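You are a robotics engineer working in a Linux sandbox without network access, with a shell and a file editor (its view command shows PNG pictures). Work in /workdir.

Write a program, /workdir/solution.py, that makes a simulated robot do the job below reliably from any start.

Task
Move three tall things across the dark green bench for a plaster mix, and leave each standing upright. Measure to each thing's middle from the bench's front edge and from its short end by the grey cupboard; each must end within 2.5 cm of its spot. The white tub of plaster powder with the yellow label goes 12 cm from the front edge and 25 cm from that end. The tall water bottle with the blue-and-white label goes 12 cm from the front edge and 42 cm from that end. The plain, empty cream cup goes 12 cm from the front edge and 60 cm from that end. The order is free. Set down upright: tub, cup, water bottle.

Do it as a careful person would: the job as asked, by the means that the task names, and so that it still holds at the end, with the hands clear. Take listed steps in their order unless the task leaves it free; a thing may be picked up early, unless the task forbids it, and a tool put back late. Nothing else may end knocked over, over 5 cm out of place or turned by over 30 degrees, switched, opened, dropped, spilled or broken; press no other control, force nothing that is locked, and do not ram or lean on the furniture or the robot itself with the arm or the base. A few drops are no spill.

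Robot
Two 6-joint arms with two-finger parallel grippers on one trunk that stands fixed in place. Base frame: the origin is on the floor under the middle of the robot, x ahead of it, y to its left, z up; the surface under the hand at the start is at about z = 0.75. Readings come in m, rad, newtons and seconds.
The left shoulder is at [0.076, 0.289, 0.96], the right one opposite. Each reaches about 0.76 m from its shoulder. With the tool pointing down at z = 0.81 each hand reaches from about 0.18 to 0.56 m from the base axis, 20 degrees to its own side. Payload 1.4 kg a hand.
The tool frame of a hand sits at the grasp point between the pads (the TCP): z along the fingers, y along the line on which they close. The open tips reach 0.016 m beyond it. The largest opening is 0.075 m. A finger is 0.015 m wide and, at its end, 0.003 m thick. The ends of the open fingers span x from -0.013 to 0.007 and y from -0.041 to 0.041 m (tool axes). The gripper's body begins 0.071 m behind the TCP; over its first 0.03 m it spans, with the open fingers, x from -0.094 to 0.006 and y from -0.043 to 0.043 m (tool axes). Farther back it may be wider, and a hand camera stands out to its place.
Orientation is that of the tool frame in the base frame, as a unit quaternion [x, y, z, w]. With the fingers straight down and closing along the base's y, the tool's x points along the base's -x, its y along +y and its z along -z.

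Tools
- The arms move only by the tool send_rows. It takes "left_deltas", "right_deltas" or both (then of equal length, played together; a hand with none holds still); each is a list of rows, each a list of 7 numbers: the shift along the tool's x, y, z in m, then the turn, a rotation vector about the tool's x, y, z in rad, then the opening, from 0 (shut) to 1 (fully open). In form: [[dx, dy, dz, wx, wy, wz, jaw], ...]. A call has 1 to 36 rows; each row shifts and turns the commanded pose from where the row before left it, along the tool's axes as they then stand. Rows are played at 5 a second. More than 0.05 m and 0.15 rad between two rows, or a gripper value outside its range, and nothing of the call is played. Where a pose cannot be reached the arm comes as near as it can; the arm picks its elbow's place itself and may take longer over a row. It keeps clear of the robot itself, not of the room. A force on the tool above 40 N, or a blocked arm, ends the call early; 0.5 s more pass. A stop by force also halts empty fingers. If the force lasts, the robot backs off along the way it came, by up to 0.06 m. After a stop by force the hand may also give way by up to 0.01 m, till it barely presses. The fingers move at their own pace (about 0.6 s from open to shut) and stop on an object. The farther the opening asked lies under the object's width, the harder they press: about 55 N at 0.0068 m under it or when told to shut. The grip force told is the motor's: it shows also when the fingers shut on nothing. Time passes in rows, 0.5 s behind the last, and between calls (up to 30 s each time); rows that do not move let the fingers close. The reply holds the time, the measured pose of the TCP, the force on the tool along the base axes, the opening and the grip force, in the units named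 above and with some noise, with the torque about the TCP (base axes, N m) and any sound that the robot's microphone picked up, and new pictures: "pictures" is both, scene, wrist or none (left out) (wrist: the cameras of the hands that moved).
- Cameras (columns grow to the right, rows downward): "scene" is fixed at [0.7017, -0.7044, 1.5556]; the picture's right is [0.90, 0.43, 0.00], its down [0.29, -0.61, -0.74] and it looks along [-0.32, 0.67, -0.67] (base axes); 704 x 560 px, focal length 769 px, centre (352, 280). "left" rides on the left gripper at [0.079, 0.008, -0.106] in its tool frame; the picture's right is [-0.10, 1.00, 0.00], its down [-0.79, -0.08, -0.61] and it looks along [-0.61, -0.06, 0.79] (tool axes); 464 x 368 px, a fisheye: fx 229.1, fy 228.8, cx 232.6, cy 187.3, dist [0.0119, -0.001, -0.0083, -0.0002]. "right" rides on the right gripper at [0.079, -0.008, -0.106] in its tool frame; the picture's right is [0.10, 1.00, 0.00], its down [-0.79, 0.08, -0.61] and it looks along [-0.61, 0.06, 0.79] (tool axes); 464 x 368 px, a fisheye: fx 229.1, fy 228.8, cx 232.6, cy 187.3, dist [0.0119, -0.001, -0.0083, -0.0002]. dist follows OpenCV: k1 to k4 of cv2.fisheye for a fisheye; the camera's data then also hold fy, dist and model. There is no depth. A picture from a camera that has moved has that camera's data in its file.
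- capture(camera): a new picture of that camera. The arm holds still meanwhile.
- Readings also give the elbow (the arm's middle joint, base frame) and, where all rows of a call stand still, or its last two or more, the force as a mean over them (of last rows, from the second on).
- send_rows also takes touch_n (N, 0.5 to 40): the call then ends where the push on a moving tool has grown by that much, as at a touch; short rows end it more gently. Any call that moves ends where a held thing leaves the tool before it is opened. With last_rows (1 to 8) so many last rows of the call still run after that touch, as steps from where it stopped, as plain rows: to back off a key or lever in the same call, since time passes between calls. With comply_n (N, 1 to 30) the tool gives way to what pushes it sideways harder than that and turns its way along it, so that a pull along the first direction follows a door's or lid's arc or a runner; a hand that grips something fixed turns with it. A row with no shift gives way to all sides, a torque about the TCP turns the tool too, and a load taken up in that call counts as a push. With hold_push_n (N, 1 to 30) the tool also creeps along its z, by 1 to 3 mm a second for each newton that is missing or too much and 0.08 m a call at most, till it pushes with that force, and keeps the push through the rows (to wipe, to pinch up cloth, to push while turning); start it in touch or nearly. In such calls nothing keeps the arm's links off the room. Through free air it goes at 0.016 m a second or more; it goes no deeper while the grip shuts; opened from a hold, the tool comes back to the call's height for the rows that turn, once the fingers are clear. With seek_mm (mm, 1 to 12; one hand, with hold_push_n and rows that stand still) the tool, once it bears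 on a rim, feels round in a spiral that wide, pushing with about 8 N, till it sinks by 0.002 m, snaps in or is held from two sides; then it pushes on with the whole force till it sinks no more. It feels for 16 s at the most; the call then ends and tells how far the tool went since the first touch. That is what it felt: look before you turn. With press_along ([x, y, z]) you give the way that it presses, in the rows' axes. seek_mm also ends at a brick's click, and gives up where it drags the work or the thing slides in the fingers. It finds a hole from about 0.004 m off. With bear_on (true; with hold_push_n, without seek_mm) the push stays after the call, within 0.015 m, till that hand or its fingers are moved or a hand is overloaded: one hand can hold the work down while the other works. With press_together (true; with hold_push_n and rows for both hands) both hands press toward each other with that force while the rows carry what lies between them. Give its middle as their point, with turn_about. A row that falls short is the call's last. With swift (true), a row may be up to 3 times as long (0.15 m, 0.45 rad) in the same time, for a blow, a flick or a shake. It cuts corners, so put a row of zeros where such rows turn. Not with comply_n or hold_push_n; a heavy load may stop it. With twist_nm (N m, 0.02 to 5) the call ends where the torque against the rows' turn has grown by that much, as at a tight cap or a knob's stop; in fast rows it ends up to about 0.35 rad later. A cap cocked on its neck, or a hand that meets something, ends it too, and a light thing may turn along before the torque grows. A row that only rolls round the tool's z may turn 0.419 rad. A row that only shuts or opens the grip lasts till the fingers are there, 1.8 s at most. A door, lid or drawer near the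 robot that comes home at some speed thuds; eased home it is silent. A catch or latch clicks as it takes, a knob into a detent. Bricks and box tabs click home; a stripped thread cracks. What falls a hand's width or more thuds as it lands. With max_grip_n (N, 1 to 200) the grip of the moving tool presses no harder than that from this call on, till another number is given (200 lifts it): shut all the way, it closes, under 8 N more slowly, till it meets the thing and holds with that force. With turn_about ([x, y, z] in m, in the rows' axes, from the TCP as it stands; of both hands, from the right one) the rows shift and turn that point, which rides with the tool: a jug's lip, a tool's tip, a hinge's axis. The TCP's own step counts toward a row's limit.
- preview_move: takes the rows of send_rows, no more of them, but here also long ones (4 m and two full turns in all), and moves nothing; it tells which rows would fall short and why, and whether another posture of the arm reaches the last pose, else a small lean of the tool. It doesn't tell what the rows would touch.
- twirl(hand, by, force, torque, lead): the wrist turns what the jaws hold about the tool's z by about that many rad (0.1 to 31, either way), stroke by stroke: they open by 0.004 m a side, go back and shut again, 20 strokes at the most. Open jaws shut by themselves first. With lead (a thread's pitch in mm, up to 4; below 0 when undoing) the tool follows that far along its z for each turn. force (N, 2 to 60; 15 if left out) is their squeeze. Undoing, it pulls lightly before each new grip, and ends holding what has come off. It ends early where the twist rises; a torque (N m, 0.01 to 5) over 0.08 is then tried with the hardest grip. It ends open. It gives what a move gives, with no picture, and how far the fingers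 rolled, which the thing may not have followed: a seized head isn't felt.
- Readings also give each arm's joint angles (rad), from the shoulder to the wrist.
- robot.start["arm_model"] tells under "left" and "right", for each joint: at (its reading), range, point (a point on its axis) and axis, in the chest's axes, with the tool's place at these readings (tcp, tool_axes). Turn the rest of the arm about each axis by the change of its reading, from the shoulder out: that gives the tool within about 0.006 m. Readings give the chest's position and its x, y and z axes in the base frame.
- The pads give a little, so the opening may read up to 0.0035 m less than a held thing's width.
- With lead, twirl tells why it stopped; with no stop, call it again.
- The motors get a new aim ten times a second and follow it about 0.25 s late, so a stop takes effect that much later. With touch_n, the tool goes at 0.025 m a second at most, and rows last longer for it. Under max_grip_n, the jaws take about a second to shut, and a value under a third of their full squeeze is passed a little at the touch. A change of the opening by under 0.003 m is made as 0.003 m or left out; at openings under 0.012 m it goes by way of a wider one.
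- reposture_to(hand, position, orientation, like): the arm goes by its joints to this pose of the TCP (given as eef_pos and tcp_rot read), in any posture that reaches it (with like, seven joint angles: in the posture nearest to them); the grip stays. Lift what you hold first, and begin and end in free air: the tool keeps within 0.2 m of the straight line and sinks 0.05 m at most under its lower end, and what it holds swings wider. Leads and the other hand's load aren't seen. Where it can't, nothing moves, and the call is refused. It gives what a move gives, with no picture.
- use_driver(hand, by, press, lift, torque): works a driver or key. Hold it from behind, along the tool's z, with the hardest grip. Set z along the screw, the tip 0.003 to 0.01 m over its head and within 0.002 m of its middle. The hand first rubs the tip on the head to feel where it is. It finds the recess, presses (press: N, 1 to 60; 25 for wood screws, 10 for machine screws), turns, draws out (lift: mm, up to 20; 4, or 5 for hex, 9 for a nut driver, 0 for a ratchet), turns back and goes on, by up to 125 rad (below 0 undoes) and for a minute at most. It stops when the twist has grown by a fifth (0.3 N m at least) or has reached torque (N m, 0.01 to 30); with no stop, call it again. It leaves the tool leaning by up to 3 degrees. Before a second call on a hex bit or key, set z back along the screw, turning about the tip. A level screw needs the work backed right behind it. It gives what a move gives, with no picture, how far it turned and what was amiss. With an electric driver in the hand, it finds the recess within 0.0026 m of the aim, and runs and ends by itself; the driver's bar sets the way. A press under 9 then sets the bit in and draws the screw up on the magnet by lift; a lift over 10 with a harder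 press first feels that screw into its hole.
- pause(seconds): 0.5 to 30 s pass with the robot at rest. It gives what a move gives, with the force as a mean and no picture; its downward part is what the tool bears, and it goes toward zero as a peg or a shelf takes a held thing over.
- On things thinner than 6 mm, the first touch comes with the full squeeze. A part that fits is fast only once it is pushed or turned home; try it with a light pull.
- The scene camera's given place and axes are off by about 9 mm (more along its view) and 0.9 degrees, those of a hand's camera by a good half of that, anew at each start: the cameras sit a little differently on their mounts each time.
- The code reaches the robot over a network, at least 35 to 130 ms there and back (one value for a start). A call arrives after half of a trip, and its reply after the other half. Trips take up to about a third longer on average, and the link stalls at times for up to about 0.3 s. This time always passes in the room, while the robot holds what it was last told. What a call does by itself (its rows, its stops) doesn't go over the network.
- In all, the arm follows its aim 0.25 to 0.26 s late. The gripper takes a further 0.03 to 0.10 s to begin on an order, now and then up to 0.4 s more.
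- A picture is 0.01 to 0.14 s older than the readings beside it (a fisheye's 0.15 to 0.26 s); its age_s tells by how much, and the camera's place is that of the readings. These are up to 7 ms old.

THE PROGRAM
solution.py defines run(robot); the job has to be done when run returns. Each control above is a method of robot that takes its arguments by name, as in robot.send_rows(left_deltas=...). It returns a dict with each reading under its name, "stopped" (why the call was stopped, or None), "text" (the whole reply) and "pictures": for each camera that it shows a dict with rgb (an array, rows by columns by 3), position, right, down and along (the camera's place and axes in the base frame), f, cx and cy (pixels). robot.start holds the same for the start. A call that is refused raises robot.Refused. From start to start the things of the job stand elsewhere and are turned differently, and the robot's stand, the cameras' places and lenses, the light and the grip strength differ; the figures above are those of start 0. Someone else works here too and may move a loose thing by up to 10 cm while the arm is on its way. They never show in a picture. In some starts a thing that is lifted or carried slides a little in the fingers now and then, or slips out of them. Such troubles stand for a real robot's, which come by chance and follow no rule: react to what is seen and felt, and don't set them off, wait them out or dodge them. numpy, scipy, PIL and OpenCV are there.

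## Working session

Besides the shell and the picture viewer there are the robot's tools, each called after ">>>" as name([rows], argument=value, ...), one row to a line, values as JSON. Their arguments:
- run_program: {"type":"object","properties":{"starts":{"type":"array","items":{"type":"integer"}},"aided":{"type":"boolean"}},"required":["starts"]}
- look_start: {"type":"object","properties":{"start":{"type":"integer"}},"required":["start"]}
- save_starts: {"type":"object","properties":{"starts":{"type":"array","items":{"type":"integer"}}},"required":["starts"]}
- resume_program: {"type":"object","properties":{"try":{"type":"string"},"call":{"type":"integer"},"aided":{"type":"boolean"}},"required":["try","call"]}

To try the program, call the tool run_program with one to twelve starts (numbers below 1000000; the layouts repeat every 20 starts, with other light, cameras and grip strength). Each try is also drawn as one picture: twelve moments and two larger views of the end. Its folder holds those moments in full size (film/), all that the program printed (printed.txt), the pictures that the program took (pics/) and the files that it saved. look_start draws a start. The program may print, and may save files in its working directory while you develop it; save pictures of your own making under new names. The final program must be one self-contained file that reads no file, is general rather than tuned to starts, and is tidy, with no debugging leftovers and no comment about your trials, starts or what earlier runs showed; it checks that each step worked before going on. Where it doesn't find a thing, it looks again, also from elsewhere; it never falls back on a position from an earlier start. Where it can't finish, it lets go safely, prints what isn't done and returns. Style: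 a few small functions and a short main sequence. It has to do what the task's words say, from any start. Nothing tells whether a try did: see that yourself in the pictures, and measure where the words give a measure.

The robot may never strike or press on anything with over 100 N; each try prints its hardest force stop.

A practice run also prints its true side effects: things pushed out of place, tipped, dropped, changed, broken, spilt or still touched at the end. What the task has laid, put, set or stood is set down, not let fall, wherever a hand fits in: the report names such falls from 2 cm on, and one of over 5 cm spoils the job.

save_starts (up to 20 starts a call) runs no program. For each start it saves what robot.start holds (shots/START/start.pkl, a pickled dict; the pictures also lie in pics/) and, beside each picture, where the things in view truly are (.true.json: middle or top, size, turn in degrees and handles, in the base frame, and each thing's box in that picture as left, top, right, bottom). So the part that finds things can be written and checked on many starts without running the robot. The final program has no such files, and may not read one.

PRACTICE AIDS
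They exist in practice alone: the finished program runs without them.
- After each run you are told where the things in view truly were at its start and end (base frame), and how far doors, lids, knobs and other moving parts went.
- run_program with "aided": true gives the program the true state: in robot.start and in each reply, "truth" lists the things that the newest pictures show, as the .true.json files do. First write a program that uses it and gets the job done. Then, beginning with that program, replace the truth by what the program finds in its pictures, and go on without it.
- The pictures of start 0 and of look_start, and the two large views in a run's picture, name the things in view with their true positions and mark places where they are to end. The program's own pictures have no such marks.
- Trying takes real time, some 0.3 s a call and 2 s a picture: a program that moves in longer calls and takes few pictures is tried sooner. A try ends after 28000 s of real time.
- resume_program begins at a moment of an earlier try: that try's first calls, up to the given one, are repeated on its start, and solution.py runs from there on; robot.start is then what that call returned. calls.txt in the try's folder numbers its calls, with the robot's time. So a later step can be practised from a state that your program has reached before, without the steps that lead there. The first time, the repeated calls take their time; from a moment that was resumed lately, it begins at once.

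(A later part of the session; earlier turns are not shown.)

```bash
cd /workdir && cat build.sh && sh build.sh final && wc -l solution.py && cat solution.py
```

```text
cd /workdir; cat dev/p[1-6]_*.py > dev/core.py; if [ "$1" = final ]; then cp dev/core.py solution.py; else cat dev/core.py dev/hook.py > solution.py; fi
951 solution.py
"""Stand the plaster tub, the water bottle and the cup on their spots along the bench's front edge.

All cameras are aligned with the bench's edges, and the things are found by colour and outline.
Each thing is gripped under the eye of the hand's camera (tub and cup by the rim, the bottle by
its cap), carried just above the bench round whatever is in the way, set down and measured anew.
Lengths are in m and angles in rad; a pose is a shift and a rotation vector, a frame is 4 x 4.
"""
from contextlib import suppress
from dataclasses import dataclass, field, replace
from functools import cache
from itertools import product

import cv2
import numpy as np
from scipy import ndimage
from scipy.optimize import least_squares
from scipy.sparse import csr_matrix
from scipy.sparse.csgraph import dijkstra
from scipy.spatial.transform import Rotation

# The bench's own axes: x from the cupboard end along the front edge, y from that edge to the back.
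BENCH_Z = 0.75
BENCH_SIZE = np.array([1.48, 0.73])
SEAM = 0.27                     # the joint in the bench top
BOARD = np.array([0.8, SEAM])   # the near corner of the flat board before the shelf unit
SHELF = np.array([0.78, 0.41])  # the near corner of the shelf unit
CLUTTER_TOP = BENCH_Z + 0.1     # bowl, scale and the like stay under this
TRAVEL_Z = BENCH_Z + 0.25       # a hand that keeps above this clears the bottle

CLOSE_ENOUGH = 0.016            # leaves room for measuring error within the 0.025 allowed
HOVER = 0.07                    # height over the grip from which the hand takes aim
MAX_MOVES = 16

CELL = 0.01
GRID = np.stack(np.meshgrid(np.arange(0.1, 1.0, CELL), np.arange(-0.6, 0.6, CELL), indexing="ij"), -1)
CELLS = GRID.reshape(-1, 2)

SIDES = {"left": 1, "right": -1}
# Where the hands look over the bench from (x, y, z, heading and tilt in degrees). They wait at "rest".
LOOKOUTS = {
    "near": {"left": (0.30, 0.30, 1.04, -25, 14), "right": (0.29, -0.22, 1.04, 30, 14)},
    "far": {"left": (0.42, 0.18, 1.08, -30, 35), "right": (0.38, -0.15, 1.08, 5, 35)},
    "high": {"left": (0.42, 0.10, 1.2, -10, 50), "right": (0.40, -0.08, 1.2, 15, 50)},
    "rest": {"left": (0.30, 0.40, 1.07, -28, 42), "right": (0.26, -0.29, 1.07, 25, 42)},
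}
# The hand and wrist as balls (x, y, z, radius) in the tool's axes.
HAND_BALLS = np.array([
    [-0.003, 0.025, 0.003, 0.014], [-0.003, -0.025, 0.003, 0.014],
    [-0.015, 0.03, -0.035, 0.026], [-0.015, -0.03, -0.035, 0.026],
    [-0.02, 0.04, -0.075, 0.032], [-0.02, -0.04, -0.075, 0.032],
    [-0.07, 0.035, -0.075, 0.032], [-0.07, -0.035, -0.075, 0.032],
    [0.082, 0, -0.11, 0.022], [0.04, 0, -0.12, 0.02],
    [-0.044, 0, -0.14, 0.04], [-0.11, 0, -0.166, 0.05], [-0.044, 0, -0.24, 0.05]])
# The two sides of an open finger as the hand's camera sees them, in the tool's axes.
FINGER_OUTER = np.array([[6, 40.5, 11.4], [6, 44.9, -12.2], [6, 52.2, -29.9], [6, 57.6, -42.8]]) / 1000
FINGER_INNER = np.array([[1.2, 37.5, 17.6], [-10.7, 37.5, 10.7], [-21.8, 37.5, -4.1], [-30.9, 37.5, -18.4]]) / 1000


class Mishap(Exception):
    """A step did not work out."""


# ---------------------------------------------------------------- geometry

def frame_of(pose):
    frame = np.eye(4)
    frame[:3, :3], frame[:3, 3] = cv2.Rodrigues(np.array(pose[3:], float))[0], pose[:3]
    return frame


def pose_of(frame):
    return np.r_[frame[:3, 3], Rotation.from_matrix(frame[:3, :3]).as_rotvec()]


def placed(frame, points):
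    return points @ frame[:3, :3].T + frame[:3, 3]


def shifted(frames, by):
    frames = np.array(frames)
    frames[..., :3, 3] += by
    return frames


def at_height(xy, z):
    return np.concatenate([xy, np.full(xy.shape[:-1] + (1,), z)], -1)


def tool_frames(positions, headings, tilt, lean=0.0):
    """Tool frames with the fingers raised by tilt from straight down, towards each heading."""
    angles = np.stack(np.broadcast_arrays(headings, lean, np.pi - tilt), -1)
    frames = np.tile(np.eye(4), angles.shape[:-1] + (1, 1))
    frames[..., :3, :3] = Rotation.from_euler("ZXY", angles).as_matrix()
    frames[..., :3, 3] = positions
    return frames


def ramp(values, zero, one):
    return np.clip((values - zero) / (one - zero), 0, 1)


def cell_at(xy):
    index = np.rint((xy - CELLS[0]) / CELL).astype(int)
    return np.ravel_multi_index((index[..., 0], index[..., 1]), GRID.shape[:2], mode="clip")


# ---------------------------------------------------------------- bodies and their outlines
# An outline holds three rows of points: on it, a little further along it, and a little inside it.

def straight_outline(start, end, inward, count):
    points = np.linspace(start, end, count)
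    return np.array([points, points + 0.001 * np.subtract(end, start), points + 0.001 * np.array(inward)])


@dataclass(eq=False)
class Bench:
    pose: np.ndarray

    def outlines(self, _eye):
        yield "top", straight_outline((0.02, 0, 0), (1.2, 0, 0), (0, 1, 0), 70)
        yield "top", straight_outline((0, 0.02, 0), (0, 0.7, 0), (1, 0, 0), 50)
        yield "top", straight_outline((0.02, BENCH_SIZE[1], 0), (0.7, BENCH_SIZE[1], 0), (0, -1, 0), 30)
        yield "line", straight_outline((0.02, SEAM, 0), (0.75, SEAM, 0), (0, 1, 0), 40)

    def measure(self, xy):
        """Distances from the cupboard end and from the front edge."""
        return (xy - self.pose[:2]) @ frame_of(self.pose)[:2, :2]

    def point(self, measures):
        return self.pose[:2] + frame_of(self.pose)[:2, :2] @ measures

    def inside(self, xy):
        """How far within the bench's edges."""
        measures = self.measure(xy)
        return np.minimum(measures, BENCH_SIZE - measures).min(-1)

    def away_from(self, corner, xy):
        """How far from what fills the bench behind and beyond this corner."""
        return np.linalg.norm(np.maximum(corner - self.measure(xy), 0), axis=-1)


@dataclass(eq=False)
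class Fingers:
    pose: np.ndarray

    def outlines(self, _eye):
        sides = ((FINGER_OUTER, -1), (FINGER_INNER, 1))
        for sign, (corners, inward) in product((1, -1), sides):
            corners = corners * (1, sign, 1)
            pieces = [straight_outline(a, b, (0, sign * inward, 0), 6) for a, b in zip(corners, corners[1:])]
            yield "shade", np.concatenate(pieces, 1)


@dataclass(eq=False)
class Thing:
    name: str
    spot: tuple         # from the cupboard end, from the front edge
    radius: float
    height: float
    colour: str         # of the part whose outline is traced
    part: tuple         # that part: its lower and upper height, and its radius at each
    marks: tuple        # rings of colour that tell it: colour, weight, radius, lower and upper height
    grip: tuple         # distance from the axis, height, lean of the wall
    jaw: float          # opening before the grip
    tilts: tuple        # of the fingers, in degrees from straight down
    lift: float         # carrying height
    play: tuple         # how far each part of its pose may change in the fingers
    pose: np.ndarray = field(default_factory=lambda: np.zeros(6))

    def outlines(self, eye):
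        low, high, r_low, r_high = self.part

        def wall(angle, share):
            radius = r_low + (r_high - r_low) * share
            return np.c_[radius * np.cos(angle), radius * np.sin(angle), low + (high - low) * share]

        at_eye = r_low + (r_high - r_low) * (eye[2] - low) / (high - low)
        half = np.arccos(np.clip(at_eye / np.hypot(*eye[:2]), -1, 1))
        steps, ones = np.linspace(0.08, 0.92, 14), np.ones(14)
        near, far = half * (2 * steps - 1), half + 2 * (np.pi - half) * steps
        arcs = np.r_[far if eye[2] > high else near, near if eye[2] > low else far]
        angle = np.arctan2(eye[1], eye[0]) + np.r_[arcs, half * ones, -half * ones]
        share, on_arc = np.r_[ones, 0 * ones, steps, steps], np.arange(56) < 28
        points = wall(angle, share)
        along = wall(angle + 0.02 * on_arc, share + 0.02 * ~on_arc)
        yield self.colour, np.array([points, along, points + 0.02 * ((0, 0, (low + high) / 2) - points)])


def things_of_the_job():
    return [
        Thing("tub", spot=(0.25, 0.12), radius=0.046, height=0.09,
              colour="pale", part=(0, 0.09, 0.040, 0.0458),
              marks=(("pale", 1, 0.034, 0.01, 0.085), ("bench", -2, 0.034, 0.01, 0.085),
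                     ("yellow", 1.5, 0.03, 0.01, 0.05), ("bench", 0.6, 0.07, 0, 0.09)),
              grip=(0.042, 0.073, 0.064), jaw=0.6, tilts=(20, 30, 40, 50, 58), lift=0.022,
              play=(0.01, 0.01, 0.02, 0.1, 0.1, 0)),
        Thing("bottle", spot=(0.42, 0.12), radius=0.033, height=0.216,
              colour="blue", part=(0.1965, 0.215, 0.0151, 0.0151),
              marks=(("blue", 1.2, 0.006, 0.2, 0.212), ("bench", -0.5, 0.02, 0.08, 0.11),
                     ("blue", 1, 0.025, 0.07, 0.12)),
              grip=(0, 0.203, 0), jaw=1.0, tilts=(45, 55, 65, 75, 85), lift=0.025,
              play=(0, 0, 0.012, 0, 0, 0)),
        Thing("cup", spot=(0.60, 0.12), radius=0.034, height=0.095,
              colour="pale", part=(0, 0.095, 0.0297, 0.033),
              marks=(("pale", 1, 0.022, 0.01, 0.09), ("bench", -2, 0.022, 0.01, 0.09),
                     ("yellow", -1.5, 0.022, 0.01, 0.05), ("bench", 0.8, 0.055, 0, 0.095)),
              grip=(0.029, 0.078, 0.035), jaw=0.55, tilts=(20, 30, 40, 50), lift=0.022,
              play=(0.01, 0.01, 0.02, 0.1, 0.1, 0)),
    ]


# ---------------------------------------------------------------- seeing

def camera_frame(picture):
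    axes = np.array([picture[key] for key in ("right", "down", "along")]).T
    return frame_of(np.r_[picture["position"], Rotation.from_matrix(axes).as_rotvec()])


def tints(rgb):
    """Red over green, blue over green, and brightness, as logarithms."""
    red, green, blue = np.log(cv2.GaussianBlur(rgb.astype(np.float32), (0, 0), 1) + 4).transpose(2, 0, 1)
    return np.dstack([red - green, blue - green, green])


def colour_maps(rgb, bench_tint):
    """For each colour, how much each pixel has of it (0 to 1), judged against the bench's green."""
    red, blue, light = (tints(rgb) - bench_tint).transpose(2, 0, 1)
    green = ramp(np.hypot(red, 0.7 * blue), 0.10, 0.03) * (rgb[..., 1] < 230)
    lit = ramp(light, -0.9, -0.6)
    return {
        "bench": green * ramp(light, -1.4, -1.0),
        "top": green * lit,
        "pale": ramp(red, 0.02, 0.11) * ramp(red, 0.45, 0.3) * lit,
        "yellow": ramp(blue, -0.1, -0.22) * ramp(red, 0.02, 0.1) * ramp(red, 0.35, 0.25) * lit,
        "blue": cv2.morphologyEx(ramp(blue, 0.1, 0.4), cv2.MORPH_CLOSE, np.ones((5, 5))),
        "shade": -1.5 * light,
        "rgb": cv2.GaussianBlur(rgb.astype(np.float32), (0, 0), 0.7),
    }


def pixels_of(picture, points):
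    """Where points, given in the camera's axes, lie in the picture."""
    aside = np.hypot(points[..., 0], points[..., 1]) + 1e-12
    angle = np.arctan2(aside, points[..., 2])
    seen = np.minimum(angle, 1.3)
    if "dist" in picture:
        radius = seen * np.polyval([*picture["dist"][::-1], 1], seen ** 2)
    else:
        radius = np.tan(seen)
    focal = np.array([picture["f"], picture.get("fy", picture["f"])])
    return (picture["cx"], picture["cy"]) + focal * points[..., :2] * ((radius + angle - seen) / aside)[..., None]


def sample(image, pixels):
    """The image's values at rows of pixels; NaN outside it."""
    return cv2.remap(image.astype(np.float32, copy=False), pixels.astype(np.float32), None, cv2.INTER_LINEAR,
                     borderMode=cv2.BORDER_CONSTANT, borderValue=(np.nan,) * 4)


class Camera:
    """A camera on a carrier (a tool, or the room). Its pose is the error in the carrier's told place."""

    def __init__(self, name, picture, carrier=None):
        self.name, self.pose, self.tint = name, np.zeros(6), None
        self.on_hand = carrier is not None
        self.told_mount = np.linalg.inv(carrier) @ camera_frame(picture) if self.on_hand else np.eye(4)
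        self.mount = self.told_mount
        self.spread = np.repeat((0.005, 0.04) if self.on_hand else (0.007, 0.011), 3)

    def learn_tint(self, picture):
        """The bench's colour: the commonest greenish tint among what lies at its height within reach."""
        points = placed(np.linalg.inv(camera_frame(picture)), at_height(GRID[15:60, 25:95], BENCH_Z))
        seen = sample(tints(picture["rgb"]), pixels_of(picture, points)).reshape(-1, 3)
        seen = seen[(seen[:, 0] > -0.35) & (seen[:, 2] > np.log(45))]
        if len(seen) < 50:
            raise Mishap(f"the {self.name} camera does not see the bench")
        self.tint = np.median(seen[seen[:, 0] <= np.quantile(seen[:, 0], 0.4)], 0)
        for _ in range(3):
            self.tint = np.median(seen[np.hypot(*(seen - self.tint).T[:2]) < 0.05], 0)

    def learn_mount(self, picture):
        """Find how the camera really sits on its hand, from where it sees the open fingers."""
        view = View(self, picture, masked=False)
        view.carrier, self.pose = np.eye(4), np.zeros(6)
        support = align([view], [Fingers(np.zeros(6))], {view: np.repeat((0.005, 0.005), 3)}, (24, 14, 8, 4, 3))
        if min(support.values()) < 6:
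            raise Mishap(f"the {self.name} camera does not make out its fingers")
        self.mount = view.frame()

    def blind(self, picture, opening):
        """The pixels that the lens's rim and the camera's own hand take up."""
        rows, columns = np.indices(picture["rgb"].shape[:2])
        blind = (np.hypot(columns - picture["cx"], rows - picture["cy"]) > 1.08 * picture["f"]).astype(np.uint8)
        finger = np.vstack([FINGER_INNER, (-0.06, 0.0375, -0.06), (0.006, 0.07, -0.06), FINGER_OUTER[::-1]])
        finger[:, 1] -= (0.075 - opening) / 2
        body = np.array([(-0.05, y, -0.055) for y in np.linspace(-0.08, 0.08, 5)] + [(0, 0.07, -0.17), (0, -0.07, -0.17)])
        for part in (finger, finger * (1, -1, 1), body):
            corners = pixels_of(picture, placed(np.linalg.inv(self.mount), part))
            cv2.fillPoly(blind, [np.rint(corners).astype(np.int32)], 1)
        return cv2.dilate(blind, np.ones((7, 7))) > 0


class View:
    """A picture, sorted into colours. Its pose is its own small error on top of its camera's."""

    def __init__(self, camera, picture, opening=0.075, masked=True):
        self.camera, self.picture, self.pose = camera, picture, np.zeros(6)
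        self.carrier = camera_frame(picture) @ np.linalg.inv(camera.told_mount)
        self.spread = np.repeat((0.003, 0.015), 3) * camera.on_hand
        self.maps = colour_maps(picture["rgb"], camera.tint)
        if camera.on_hand and masked:
            blind = camera.blind(picture, opening)
            for image in self.maps.values():
                image[blind] = np.nan

    def frame(self):
        return self.carrier @ frame_of(self.camera.pose + self.pose) @ self.camera.mount
< truncated lines 321-638 >
...ced(idle, np.array((-0.03, 0, -0.09))), axis=-1) - 0.12]
        gaps += [to_column(np.linalg.norm(xy - place, axis=-1) - other.radius, z - BENCH_Z - other.height)
                 for other, place in others]
        return (np.min(gaps, 0) - radii).min(1)

    def descent_cost(self, grip, xy, others):
        """The cost of the hand's way between overhead and its grip on the thing at xy."""
        frame = grip.frames(at_height(xy, BENCH_Z))
        hover = shifted(frame, (0, 0, HOVER))
        way = np.concatenate([[frame], np.linspace(hover, grip.arm.overhead(hover), 4)])
        if not grip.arm.reaches(way).all():
            return np.inf
        return 0.03 * crowding(self.hand_gap(grip.arm, way, others)).sum()

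    def grips(self, thing):
        sides = (1, -1) if thing.grip[0] else (0,)
        for arm, tilt, swing, side in product(self.arms, thing.tilts, (0, -25, 25), sides):
            grip = Grip(thing, arm, np.radians(tilt), np.radians(swing), side)
            yield grip, 0.004 * (tilt + abs(swing)) + 0.1 * self.failed.count(grip) ** 3

    def carries(self, thing, xy, others):
        """For each grip on the thing at xy: the cost of carrying it to each cell, and the way back."""
        first, second, length = self.links
        on_bench = np.flatnonzero(self.bench.inside(CELLS) > thing.radius)
        room = crowding(self.thing_gap(thing, CELLS, others))
        for grip, awkward in self.grips(thing):
            fixed = awkward + self.descent_cost(grip, xy, others)
            if fixed > 50:
                continue
            frames = grip.frames(at_height(CELLS[on_bench], BENCH_Z + thing.lift / 2))
            within = grip.arm.reaches(frames)
            cells, toll = on_bench[within], np.full(len(CELLS), np.inf)
            toll[cells] = 1 + room[cells] + crowding(self.hand_gap(grip.arm, frames[within], others))
            weights = length * (toll[first] + toll[second]) / 2
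            usable = np.isfinite(weights)
            graph = csr_matrix((weights[usable], (first[usable], second[usable])), shape=(len(CELLS),) * 2)
            costs, previous = dijkstra(graph, directed=False, indices=int(cell_at(xy)), return_predecessors=True)
            yield grip, fixed + costs, previous

    def best_move(self, carries, start, end, others):
        options = [(costs[cell_at(end)] + self.descent_cost(grip, end, others), grip, previous)
                   for grip, costs, previous in carries]
        cost, grip, previous = min(options, key=lambda option: option[0], default=(np.inf, None, None))
        if np.isinf(cost):
            return Move(cost, None, np.array([start, end]))
        cells = [cell_at(end)]
        while previous[cells[-1]] >= 0:
            cells.append(previous[cells[-1]])
        route = ndimage.uniform_filter1d(CELLS[cells[::-1]], 3, axis=0, mode="nearest")
        return Move(cost, grip, np.vstack([start, route[2:-2:2], end]))

    def bring(self, thing, places):
        """The moves that bring one thing to its spot: one, or two with a change of grip between."""
        others = [(other, place) for other, place in places.items() if other is not thing]
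        start, spot = places[thing], self.spots[thing]
        outward = list(self.carries(thing, start, others))
        direct = self.best_move(outward, start, spot, others)
        if direct.cost < 2.5 or not outward:
            return [direct]
        inward = list(self.carries(thing, spot, others))
        if not inward:
            return [direct]
        both = sum(np.min([costs for _, costs, _ in ways], 0) for ways in (outward, inward))
        both += 0.1 * crowding(self.thing_gap(thing, CELLS, others) - 0.02)
        relays = [[direct]]
        for cell in np.argsort(both)[:400:20]:
            first, last = self.best_move(outward, start, CELLS[cell], others), self.best_move(inward, spot, CELLS[cell], others)
            relays.append([first, Move(last.cost + 1, last.grip, last.route[::-1])])
        return min(relays, key=total_cost)

    def park(self, thing, places):
        """A move that takes a thing out of the way of the others and of their spots."""
        others = [(other, place) for other, place in places.items() if other is not thing]
        ways = [(other, point) for other, place in others for point in np.linspace(place, self.spots[other], 12)]
        outward = list(self.carries(thing, places[thing], others))
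        costs = np.min([costs for _, costs, _ in outward] or [np.zeros(len(CELLS))], 0)
        cell = np.argmin(costs + 0.01 * crowding(self.thing_gap(thing, CELLS, ways) - 0.03))
        return self.best_move(outward, places[thing], CELLS[cell], others)

    def best_order(self, todo, places):
        @cache
        def moves_of(thing, done):
            return self.bring(thing, {**places, **{other: self.spots[other] for other in done}})

        def finish(done):
            options = [moves_of(thing, done) + finish(done | {thing}) for thing in todo if thing not in done]
            return min(options, key=total_cost, default=[])

        return finish(frozenset())

    def next_move(self, todo):
        places = {thing: thing.pose[:2].copy() for thing in self.things}
        plans = [self.best_order(todo, places)]
        if total_cost(plans[0]) > 12:
            for thing in self.things:
                aside = self.park(thing, places)
                if aside.cost < 6 and np.linalg.norm(aside.route[-1] - aside.route[0]) > 0.03:
                    plans.append([aside] + self.best_order([*dict.fromkeys([*todo, thing])], {**places, thing: aside.route[-1]}))
        move = min(plans, key=total_cost)[0]
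        if move.cost > 60:
            raise Mishap("there is no clear way to move anything")
        return move


def total_cost(moves):
    return sum(min(move.cost, 1000) * (1 - 0.01 * number) for number, move in enumerate(moves))


# ---------------------------------------------------------------- the job

class Job:
    def __init__(self, robot):
        self.robot, self.things = robot, things_of_the_job()
        self.arms = [Arm(robot, hand) for hand in SIDES]
        self.scene = Camera("scene", robot.start["pictures"]["scene"])
        self.bench = self.clutter = self.bare = self.last_views = None
        self.reported, self.failed = np.zeros(GRID.shape[:2], bool), []
        self.misses = dict.fromkeys(self.things, np.inf)

    def look_from_scene(self):
        return View(self.scene, self.robot.capture(camera="scene")["pictures"]["scene"])

    def learn_cameras(self):
        self.scene.learn_tint(self.robot.start["pictures"]["scene"])
        for arm in self.arms:
            arm.move(arm.lookout("near"))
            picture = self.robot.capture(camera=arm.hand)["pictures"][arm.hand]
            arm.camera.learn_tint(picture)
            arm.camera.learn_mount(picture)

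    def gather_views(self, lookouts):
        views = []
        for arm, name in product(self.arms, lookouts):
            arm.move(arm.lookout(name))
            views.append(arm.look())
        return views + [self.look_from_scene()]

    def find_bench(self, views, spreads):
        fresh = self.bench is None
        bench, self.bench = rough_bench(views) if fresh else self.bench, None
        spreads[bench] = (0.05, 0.05, 0, 0, 0, 0.1)
        support = align(views, [bench], spreads, (32, 24, 16, 10, 6) if fresh else (10, 6))
        if min(support[bench, 0], support[bench, 1]) < 20:
            raise Mishap("the bench's edges are not in sight")
        self.bench = bench

    def find_things(self, views, spreads):
        allowed = (self.bench.inside(CELLS) > 0.02) & (self.bench.away_from(BOARD, CELLS) > 0.02)
        for thing in self.things:
            thing.pose = likeliest_pose(thing, views, allowed)
            allowed &= np.linalg.norm(CELLS - thing.pose[:2], axis=1) > thing.radius + 0.02
            spreads[thing] = (0.03, 0.03, 0, 0, 0, 0)
        support = align(views, [self.bench, *self.things], spreads, (8, 5, 3))
        for thing in self.things:
            if support[thing, 0] < 8 * len(views):
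                raise Mishap(f"the {thing.name} is not seen standing upright")

    def survey(self):
        """Measure the bench, the things and the clutter; failing that, look again from more places."""
        for lookouts in (("near", "far", "rest"), ("near", "far", "high", "rest")):
            views = self.gather_views(lookouts)
            spreads = {owner: owner.spread for view in views for owner in (view, view.camera)}
            try:
                self.find_bench(views, spreads)
                self.find_things(views, spreads)
            except Mishap as mishap:
                trouble = mishap
                continue
            self.clutter, self.bare = cluttered_cells(views, self.things), bare_cells(views)
            self.last_views = {view.camera: view for view in views}
            for thing in self.things:
                self.misses[thing] = np.linalg.norm(self.bench.measure(thing.pose[:2]) - thing.spot)
            return
        raise trouble

    def check_nothing_moved(self, busy, load=None):
        """Bare bench where something stood at the survey means that it has been moved since."""
        views = [self.look_from_scene()] + [arm.look() for arm in self.arms if arm is not busy]
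        for view in views:
            view.pose = self.last_views[view.camera].pose
        stood = self.clutter & (self.bench.away_from(BOARD, GRID) > 0.02) & (self.bench.inside(GRID) > 0.02)
        for thing in self.things:
            stood |= np.linalg.norm(GRID - thing.pose[:2], axis=-1) < thing.radius
        carried = [load.thing, replace(load.thing, pose=pose_of(load.frame()))] if load else []
        bare = bare_cells(views, colour="top", but_behind=carried)
        uncovered = ndimage.binary_erosion(stood & ~self.bare) & bare & ~self.reported
        if ndimage.binary_opening(uncovered, np.ones((2, 2))).sum() > 5:
            self.reported |= ndimage.binary_dilation(uncovered, iterations=3)
            raise Mishap("something on the bench seems to have been moved")

    def todo(self):
        return [thing for thing, miss in self.misses.items() if miss > CLOSE_ENOUGH]


class Load:
    """A thing in a hand, watched by that hand's camera."""

    def __init__(self, grip, foot):
        self.grip, self.arm, self.thing = grip, grip.arm, grip.thing
        self.gripped = self.in_hand = np.linalg.inv(self.arm.frame()) @ shifted(np.eye(4), foot)
        self.skew = np.linalg.inv(grip.frames(foot)) @ self.arm.frame()

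    def frame(self):
        return self.arm.frame() @ self.in_hand

    def check(self):
        """Follow small slides in the fingers; a larger one calls for a new grip."""
        if not self.arm.holds():
            raise Mishap(f"the {self.thing.name} is not in the fingers")
        tool = self.arm.frame()
        seen = sight(self.thing, self.arm.look(), self.frame(), self.thing.play)
        if seen[2, 3] < (tool @ self.gripped)[2, 3] - 0.009:
            raise Mishap(f"the {self.thing.name} has slid in the fingers")
        self.in_hand = np.linalg.inv(tool) @ seen

    def move(self, feet):
        frames = self.grip.frames(feet) @ self.skew
        self.arm.move(*shifted(frames, feet - (frames @ self.in_hand)[:, :3, 3]), step=0.016)
        self.check()

    def settle(self, foot):
        for _ in range(4):
            if np.linalg.norm(self.frame()[:3, 3] - foot) > 0.005:
                self.move(foot[None])


def pick_up(job, grip):
    """Home in on the thing from above and grip it."""
    arm, thing, foot = grip.arm, grip.thing, grip.thing.pose[:3]
    hover, middle = grip.frames(foot + (0, 0, HOVER)), np.array([0, 0, thing.grip[1]])
    arm.jaw = thing.jaw
    for frame in (arm.overhead(hover), hover):
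        arm.move(frame, step=0.03)
        job.check_nothing_moved(arm)
    for height, doubt in ((0.05, 0.013), (0, 0.007), (0, 0.007)):
        seen = sight(thing, arm.look(), shifted(np.eye(4), foot), (doubt, doubt, 1.4 * doubt, 0.015, 0.015, 0))
        foot = placed(seen, middle) - middle
        arm.settle(grip.frames(foot + (0, 0, height)), 0.003)
    arm.set_jaw(0, rows=5)
    load = Load(grip, foot)
    load.check()
    return load, foot - thing.pose[:3]


def carry(job, load, route, error):
    """Carry the load along the route just above the bench, and lower it till it nearly stands.
    The arm's error, as found at the grip, holds all along in height; sideways it fades with distance."""
    trust = np.exp(-np.linalg.norm(route - route[0], axis=1, keepdims=True) / 0.3)
    way = at_height(route + trust * error[:2], BENCH_Z + error[2] + load.thing.lift)
    load.settle(way[0])
    for leg in np.array_split(way[1:], len(way) // 8 + 1):
        job.check_nothing_moved(load.arm, load)
        load.move(leg)
    job.check_nothing_moved(load.arm, load)
    outward = route[-1] - load.arm.base
    give = 0.008 * load.grip.tilt * outward / np.linalg.norm(outward)  # of the wrist, as the bench takes the weight
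    load.settle(way[-1] - np.r_[give, load.thing.lift - 0.009])


def let_go(arm, jaw):
    """Lower what the hand holds till the bench bears it, and open the fingers."""
    def sinks(rows):
        before = arm.frame()
        arm.send(np.zeros((rows, 6)), hold_push_n=1, press_along=(-before[2, :3]).tolist())
        return arm.off(before) > 0.003

    with suppress(Mishap):
        for rows in (16, 6, 6, 6):
            if not arm.holds() or not sinks(rows):
                break
    arm.set_jaw(jaw, rows=4)


def withdraw(arm):
    """Rise clear of the things and go to rest."""
    for _ in range(3):
        with suppress(Mishap):
            now = arm.frame()
            above = shifted(now, (0, 0, min(HOVER, arm.overhead(now)[2, 3] - now[2, 3])))
            arm.move(above, step=0.015)
            arm.move(arm.overhead(above))
            arm.jaw = 1.0
            arm.move(arm.lookout("rest"))
            return
    raise Mishap(f"the {arm.hand} hand does not come away")


def perform(job, move):
    grip = move.grip
    job.misses[grip.thing] = np.inf
    try:
        load, error = pick_up(job, grip)
        carry(job, load, move.route, error)
    except Mishap as mishap:
        print(f"Starting over: {mishap}.")
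        job.failed.append(grip)
    finally:
        let_go(grip.arm, grip.thing.jaw)
        withdraw(grip.arm)


def run(robot):
    job = Job(robot)
    try:
        job.learn_cameras()
        job.survey()
        for _ in range(MAX_MOVES):
            if job.todo():
                perform(job, Planner(job).next_move(job.todo()))
                job.survey()
    except Mishap as mishap:
        print(f"Giving up: {mishap}.")
    for thing, miss in job.misses.items():
        if thing in job.todo():
            print(f"Not done: the {thing.name} is not known to stand on its spot.")
        else:
            print(f"The {thing.name} stands {100 * miss:.1f} cm from its spot.")
```

```bash
cd /workdir && cat runs/015_start19/dev.txt | cut -c1-220; cat runs/015_start19/printed.txt | cut -c1-200 | tail -30
```

```text
[17] survey 6.9s bench [0.2796 0.4016] -89.9 [('tub', [701.8, 314.2], [0.7, 1.3]), ('bottle', [437.8, 402.0], [1.1, 1.4]), ('cup', [501.1, 206.3], [0.5, 1.8])]
[17] plan 7.9s cup right tilt 20.0 swing 0.0 side -1 cost 0.22 [ 0.4865 -0.0992] [ 0.4004 -0.1982] 6
[24]   sight [ 0.4862 -0.0979  0.7501] d [-0.3, 1.3, 0.1] [53] true [ 0.486 -0.101  0.75 ] 0 open 0.041
[26]   sight [ 0.4858 -0.0984  0.7501] d [0.5, 0.1, -0.0] [51] true [ 0.486 -0.101  0.75 ] 0 open 0.041
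[29]   sight [ 0.485  -0.099   0.7482] d [0.3, -0.4, -1.9] [47] true [ 0.486 -0.101  0.75 ] 0 open 0.041
[31]   sight [ 0.485  -0.0948  0.7508] d [1.2, 4.1, 2.7] [37] true [ 0.487 -0.099  0.749] 3 open 0.008
[31]   picked tcp [ 0.4932 -0.1275  0.827 ] open 0.008 F [0.6, 0.1, 1.2] gf 56.9 true [ 0.487 -0.099  0.749] tilt 3 err [-2.8, 0.3, -1.8]
[33]   sight [ 0.4764 -0.1     0.752 ] d [0.0, 0.4, -0.1] [40] true [ 0.479 -0.103  0.749] 4 open 0.008
[35]   sight [ 0.4781 -0.1026  0.7657] d [0.0, -0.5, -0.0] [38] true [ 0.48  -0.105  0.763] 3 open 0.008
[37]   sight [ 0.4835 -0.1     0.7719] d [-0.4, 0.3, -0.1] [38] true [ 0.485 -0.103  0.769] 3 open 0.008
[41]   sight [ 0.3997 -0.1957  0.7711] d [-0.5, 0.1, -0.2] [40] true [ 0.402 -0.198  0.769] 4 open 0.008
[45]   sight [ 0.4008 -0.197   0.7645] d [0.2, 0.0, 0.4] [39] true [ 0.403 -0.2    0.763] 4 open 0.008
[47]   sight [ 0.3957 -0.1986  0.7564] d [0.4, 0.2, -0.4] [39] true [ 0.399 -0.202  0.755] 4 open 0.008
[47]   carried tcp [ 0.3993 -0.2325  0.8331] open 0.008 F [-1.7, -0.1, -1.4] gf 57.0 true [ 0.399 -0.202  0.755] tilt 4 foot [ 0.3957 -0.1986  0.7564]
[50]   opened tcp [ 0.4023 -0.2312  0.8259] open 0.0409 F [-0.7, -0.2, 0.5] gf 0.1 true [ 0.398 -0.198  0.75 ] tilt 0
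[66] survey 6.1s bench [0.2795 0.4019] -89.9 [('tub', [701.9, 314.3], [0.8, 1.3]), ('bottle', [438.5, 402.7], [1.8, 0.8]), ('cup', [598.2, 118.6], [0.9, 1.9])]
[66] plan 3.3s tub right tilt 30.0 swing 0.0 side 1 cost 0.79 [ 0.5948 -0.2997] [0.3998 0.152 ] 25
[73]   sight [ 0.5942 -0.3026  0.7497] d [-0.6, -3.0, -0.3] [53] true [ 0.594 -0.301  0.75 ] 0 open 0.0448
[75]   sight [ 0.5937 -0.3032  0.7493] d [0.9, 0.2, -0.4] [51] true [ 0.594 -0.301  0.75 ] 0 open 0.0448
[77]   sight [ 0.5921 -0.3037  0.7497] d [-0.2, 0.1, 0.4] [38] true [ 0.594 -0.301  0.75 ] 0 open 0.0448
[79]   sight [ 0.5937 -0.3062  0.7517] d [2.3, -1.3, 2.1] [36] true [ 0.596 -0.301  0.749] 3 open 0.0049
[79]   picked tcp [ 0.5916 -0.2622  0.8211] open 0.0049 F [-3.7, 0.3, 2.6] gf 56.7 true [ 0.596 -0.301  0.749] tilt 3 err [-3.4, -5.3, -0.3]
[81]   sight [ 0.5877 -0.3055  0.7534] d [-0.4, 0.2, 0.2] [37] true [ 0.591 -0.302  0.749] 3 open 0.0049
[83]   sight [ 0.5811 -0.3053  0.7621] d [0.8, -0.2, -0.5] [36] true [ 0.585 -0.302  0.757] 4 open 0.0049
[85]   sight [ 0.5878 -0.3042  0.773 ] d [-0.3, 0.2, -0.2] [34] true [ 0.59  -0.301  0.769] 3 open 0.0049
[87] crack open 1
Starting over: the tub is not in the fingers.
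[89]   opened tcp [ 0.5879 -0.1437  0.8533] open 0.0445 F [6.7, 2.1, 0.7] gf 0.1 true [ 0.599 -0.295  0.75 ] tilt 0
[105] survey 6.1s bench [0.2795 0.4033] -89.9 [('tub', [697.3, 319.2], [0.7, 1.5]), ('bottle', [439.4, 402.8], [1.9, 1.4]), ('cup', [599.3, 118.6], [0.9, 2.1])]
[105] plan 3.0s tub right tilt 40.0 swing -25.0 side 1 cost 0.85 [ 0.5997 -0.2935] [0.3998 0.1535] 23
[112]   sight [ 0.5969 -0.2904  0.7491] d [-2.7, 3.2, -0.9] [33] true [ 0.599 -0.295  0.75 ] 0 open 0.045
[114]   sight [ 0.5968 -0.2908  0.7484] d [0.8, 1.2, -0.6] [39] true [ 0.599 -0.295  0.75 ] 0 open 0.045
[116]   sight [ 0.5961 -0.2931  0.7482] d [0.7, -0.8, -0.2] [39] true [ 0.599 -0.295  0.75 ] 0 open 0.045
[118]   sight [ 0.5901 -0.2914  0.7585] d [-5.1, 3.2, 10.3] [20] true [ 0.602 -0.295  0.749] 4 open 0.0061
[118]   picked tcp [ 0.616  -0.257   0.8199] open 0.0061 F [-4.8, -1.0, 1.7] gf 57.2 true [ 0.602 -0.295  0.749] tilt 4 err [-4.5, -1.0, -1.8]
Starting over: the tub is not where it was.
[123]   opened tcp [ 0.6196 -0.259   0.8181] open 0.0452 F [-4.0, -0.6, 2.1] gf 0.2 true [ 0.603 -0.296  0.75 ] tilt 0
[139] survey 5.7s bench [0.2791 0.4027] -89.9 [('tub', [697.4, 323.8], [1.3, 2.0]), ('bottle', [439.3, 402.7], [1.7, 1.3]), ('cup', [598.9, 118.6], [0.9, 2.1])]
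[139] plan 2.8s tub right tilt 30.0 swing 0.0 side 1 cost 0.88 [ 0.6043 -0.294 ] [0.3996 0.153 ] 24
[146]   sight [ 0.6036 -0.2955  0.7494] d [-0.7, -1.5, -0.6] [55] true [ 0.603 -0.296  0.75 ] 0 open 0.045
[148]   sight [ 0.6026 -0.298   0.7491] d [0.3, -1.7, -0.3] [50] true [ 0.603 -0.296  0.75 ] 0 open 0.045
[150]   sight [ 0.6019 -0.2983  0.7499] d [0.4, 0.4, 0.8] [35] true [ 0.603 -0.296  0.75 ] 0 open 0.045
[152]   sight [ 0.605  -0.3006  0.752 ] d [3.7, -1.0, 2.1] [36] true [ 0.607 -0.296  0.749] 3 open 0.0042
[152]   picked tcp [ 0.6024 -0.2568  0.8231] open 0.0042 F [1.0, 0.4, 2.6] gf 57.0 true [ 0.607 -0.296  0.749] tilt 3 err [-2.9, -5.6, -0.1]
[154]   sight [ 0.5981 -0.2999  0.7536] d [-0.2, -0.1, 0.2] [35] true [ 0.601 -0.296  0.749] 3 open 0.0042
[156]   sight [ 0.5936 -0.3007  0.7574] d [4.2, 0.0, -7.4] [39] true [ 0.595 -0.298  0.753] 3 open 0.0042
[158]   sight [ 0.6019 -0.2995  0.7733] d [-0.1, 0.5, -0.8] [38] true [ 0.601 -0.297  0.77 ] 3 open 0.0042
[160] crack open 2
Starting over: the tub is not in the fingers.
[162]   opened tcp [ 0.5779 -0.1349  0.8596] open 0.0452 F [3.0, 0.4, -0.1] gf 0.1 true [ 0.602 -0.285  0.75 ] tilt 0
[178] survey 5.3s bench [0.2795 0.4027] -89.9 [('tub', [686.2, 322.9], [1.4, 1.9]), ('bottle', [439.2, 402.7], [1.8, 1.1]), ('cup', [599.0, 118.6], [1.0, 1.8])]
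[178] plan 2.8s tub right tilt 50.0 swing -25.0 side 1 cost 0.86 [ 0.6034 -0.2831] [0.3999 0.1528] 22
[185]   sight [ 0.6017 -0.2808  0.749 ] d [-1.6, 2.3, -1.0] [27] true [ 0.602 -0.285  0.75 ] 0 open 0.045
[187]   sight [ 0.6011 -0.2814  0.7487] d [0.2, 1.3, -0.2] [34] true [ 0.602 -0.285  0.75 ] 0 open 0.045
[189]   sight [ 0.6004 -0.2847  0.7488] d [0.5, -1.7, 0.1] [39] true [ 0.602 -0.285  0.75 ] 0 open 0.045
[191]   sight [ 0.6054 -0.2814  0.7499] d [5.9, 4.8, 1.2] [39] true [ 0.608 -0.28   0.749] 2 open 0.0086
[191]   picked tcp [ 0.6252 -0.2489  0.8215] open 0.0086 F [-0.8, -0.3, 2.2] gf 57.1 true [ 0.608 -0.28   0.749] tilt 2 err [-3.9, -3.2, -1.2]
[193]   sight [ 0.5943 -0.2851  0.7522] d [-0.1, -0.3, 0.3] [38] true [ 0.597 -0.283  0.749] 3 open 0.0086
[195]   sight [ 0.5915 -0.2865  0.7623] d [-0.0, 0.3, -0.1] [38] true [ 0.595 -0.286  0.759] 3 open 0.0086
[197]   sight [ 0.5953 -0.2864  0.7685] d [-0.2, -0.5, 0.1] [39] true [ 0.598 -0.285  0.765] 2 open 0.0086
[201]   sight [ 0.5324 -0.1459  0.7715] d [0.3, 0.1, -0.4] [38] true [ 0.535 -0.15   0.768] 3 open 0.0086
[205]   sight [ 0.3939 -0.0027  0.7675] d [1.1, -0.8, 0.5] [31] true [ 0.398 -0.011  0.762] 4 open 0.0086
[209]   sight [0.4099 0.1535 0.7813] d [7.0, 1.9, -0.9] [28] true [0.41  0.143 0.771] 6 open 0.0078
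[213]   sight [0.3966 0.1444 0.7605] d [0.0, 0.5, -0.6] [32] true [0.399 0.133 0.754] 5 open 0.0078
[213]   carried tcp [0.375  0.1794 0.8329] open 0.0078 F [0.3, -0.3, -0.2] gf 56.8 true [0.399 0.133 0.754] tilt 5 foot [0.3966 0.1444 0.7605]
[216]   opened tcp [0.3779 0.1847 0.8285] open 0.0446 F [-2.2, -3.3, 2.0] gf 0.0 true [0.403 0.141 0.75 ] tilt 0
[232] survey 5.4s bench [0.2798 0.4032] -89.9 [('tub', [258.4, 123.4], [0.4, 4.0]), ('bottle', [438.8, 403.4], [2.7, 1.9]), ('cup', [599.3, 118.7], [1.1, 2.1])]
[232] plan 0.2s bottle right tilt 65.0 swing 0.0 side 0 cost 0.55 [ 0.6837 -0.0351] [ 0.4002 -0.0167] 15
[239]   sight [ 0.6802 -0.0376  0.758 ] d [-3.4, -2.4, 8.0] [53] true [ 0.681 -0.037  0.75 ] 0 open 0.0747
[246]   sight [ 0.6799 -0.0402  0.7577] d [-0.6, -2.8, -0.2] [54] true [ 0.681 -0.037  0.75 ] 0 open 0.0747
[248]   sight [ 0.6845 -0.0376  0.7574] d [2.8, 1.5, -0.3] [43] true [ 0.681 -0.037  0.75 ] 0 open 0.0747
[256]   sight [ 0.6826 -0.0386  0.7583] d [0.0, 0.0, 1.0] [8] true [ 0.681 -0.038  0.75 ] 0 open 0.0298
[256]   picked tcp [ 0.6809 -0.0392  0.9597] open 0.0298 F [4.9, 1.1, 0.1] gf 56.9 true [ 0.681 -0.038  0.75 ] tilt 0 err [-1.1, -3.5, 7.4]
[258]   sight [ 0.6746 -0.0424  0.7687] d [0.0, 0.0, 0.2] [8] true [ 0.675 -0.04   0.759] 2 open 0.0298
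[260]   sight [ 0.6856 -0.0375  0.7867] d [0.0, 0.0, -0.3] [8] true [ 0.683 -0.037  0.778] 0 open 0.0298
[262]   sight [ 0.6841 -0.0382  0.7835] d [0.0, 0.0, -0.0] [8] true [ 0.682 -0.037  0.775] 0 open 0.0298
[264] crack open 1
Starting over: the bottle is not in the fingers.
[266]   opened tcp [ 0.5395 -0.043   0.9933] open 0.0747 F [2.9, 1.1, -0.2] gf 0.1 true [ 0.666 -0.035  0.75 ] tilt 0
[282] survey 5.7s bench [0.2803 0.4027] -90.0 [('tub', [258.0, 123.3], [0.7, 3.8]), ('bottle', [435.7, 388.2], [2.7, 2.1]), ('cup', [599.1, 118.6], [1.1, 1.7])]
[282] plan 0.3s bottle right tilt 75.0 swing 0.0 side 0 cost 0.58 [ 0.6687 -0.0329] [ 0.4004 -0.0173] 14
[289]   sight [ 0.6625 -0.0355  0.7591] d [-6.2, -2.6, 9.1] [50] true [ 0.666 -0.035  0.75 ] 0 open 0.0747
[294]   sight [ 0.6646 -0.0361  0.7603] d [0.8, -1.2, 1.2] [52] true [ 0.666 -0.035  0.75 ] 0 open 0.0747
[297]   sight [ 0.6636 -0.0359  0.7571] d [-2.5, -0.7, -3.2] [36] true [ 0.666 -0.035  0.75 ] 0 open 0.0747
[300]   sight [ 0.6634 -0.0362  0.7569] d [0.0, 0.0, -0.2] [9] true [ 0.666 -0.035  0.75 ] 0 open 0.0298
[300]   picked tcp [ 0.6649 -0.0366  0.9598] open 0.0298 F [-0.1, -0.3, 1.1] gf 57.1 true [ 0.666 -0.035  0.75 ] tilt 0 err [-5.2, -3.3, 7.1]
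[302]   sight [ 0.656  -0.0395  0.7592] d [0.0, 0.0, 0.3] [9] true [ 0.661 -0.036  0.749] 2 open 0.0298
[304]   sight [ 0.657  -0.0382  0.7736] d [0.0, 0.0, 0.0] [8] true [ 0.661 -0.036  0.763] 2 open 0.0298
[306]   sight [ 0.662  -0.0364  0.7822] d [0.0, 0.0, -0.3] [8] true [ 0.664 -0.035  0.773] 0 open 0.0298
[308] crack open 2
Starting over: the bottle is not in the fingers.
[310]   opened tcp [ 0.5316 -0.0424  0.9956] open 0.075 F [3.1, 0.8, 0.5] gf 0.1 true [ 0.659 -0.037  0.75 ] tilt 0
[326] survey 5.4s bench [0.2802 0.4028] -90.0 [('tub', [258.1, 123.3], [0.6, 3.7]), ('bottle', [438.8, 381.6], [2.9, 1.0]), ('cup', [599.2, 118.8], [1.1, 1.6])]
[326] plan 0.3s bottle left tilt 75.0 swing 0.0 side 0 cost 0.59 [ 0.6619 -0.036 ] [ 0.4003 -0.0172] 14
[333]   sight [ 0.6544 -0.0373  0.7532] d [-7.5, -1.3, 3.2] [51] true [ 0.659 -0.037  0.75 ] 0 open 0.075
[336]   sight [ 0.6552 -0.0359  0.7535] d [-1.4, -1.2, 0.3] [54] true [ 0.659 -0.037  0.75 ] 0 open 0.075
[339]   sight [ 0.6566 -0.0335  0.7499] d [-0.6, 1.5, -3.5] [36] true [ 0.659 -0.037  0.75 ] 0 open 0.075
[344]   sight [ 0.6568 -0.0338  0.7507] d [0.0, 0.0, 0.7] [8] true [ 0.659 -0.038  0.75 ] 0 open 0.0302
[344]   picked tcp [ 0.6571 -0.0337  0.9523] open 0.0302 F [-3.2, 2.0, 0.4] gf 57.3 true [ 0.659 -0.038  0.75 ] tilt 0 err [-5.2, 2.2, -0.1]
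[346]   sight [ 0.6489 -0.03    0.7546] d [0.0, 0.0, 0.0] [8] true [ 0.654 -0.036  0.752] 2 open 0.0302
[348]   sight [ 0.6514 -0.0311  0.7635] d [0.0, 0.0, 0.1] [9] true [ 0.656 -0.036  0.76 ] 2 open 0.0302
[350]   sight [ 0.6598 -0.0355  0.7822] d [0.0, 0.0, -0.1] [8] true [ 0.66  -0.039  0.78 ] 1 open 0.0302
[352]   sight [ 0.6595 -0.0341  0.7795] d [0.0, 0.0, -0.0] [8] true [ 0.66  -0.038  0.777] 1 open 0.0302
[356]   sight [ 0.5186 -0.0361  0.7722] d [0.0, 0.0, -0.3] [8] true [ 0.522 -0.039  0.772] 1 open 0.0302
[360]   sight [ 0.3976 -0.0154  0.7752] d [0.0, 0.0, 0.0] [8] true [ 0.4   -0.018  0.776] 1 open 0.0302
[364]   sight [ 0.3939 -0.0111  0.7637] d [0.0, 0.0, -0.0] [8] true [ 0.395 -0.013  0.764] 1 open 0.0302
[366]   sight [ 0.3929 -0.011   0.7614] d [0.0, 0.0, 0.2] [8] true [ 0.394 -0.013  0.762] 1 open 0.0302
[366]   carried tcp [ 0.3908 -0.0091  0.9632] open 0.0302 F [0.7, 0.3, 1.4] gf 57.5 true [ 0.394 -0.013  0.762] tilt 1 foot [ 0.3929 -0.011   0.7614]
[369]   opened tcp [ 0.3943 -0.0125  0.9514] open 0.075 F [0.0, 0.0, -0.4] gf 0.1 true [ 0.404 -0.022  0.75 ] tilt 0
[385] survey 5.9s bench [0.2793 0.4027] -89.9 [('tub', [258.6, 123.7], [0.4, 3.3]), ('bottle', [422.3, 124.6], [0.6, 2.6]), ('cup', [599.0, 118.6], [0.8, 1.8])]
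The tub stands 0.9 cm from its spot.
The bottle stands 0.5 cm from its spot.
The cup stands 0.2 cm from its spot.
Starting over: the tub is not in the fingers.
Starting over: the tub is not where it was.
Starting over: the tub is not in the fingers.
Starting over: the bottle is not in the fingers.
Starting over: the bottle is not in the fingers.
The tub stands 0.9 cm from its spot.
The bottle stands 0.5 cm from its spot.
The cup stands 0.2 cm from its spot.
```

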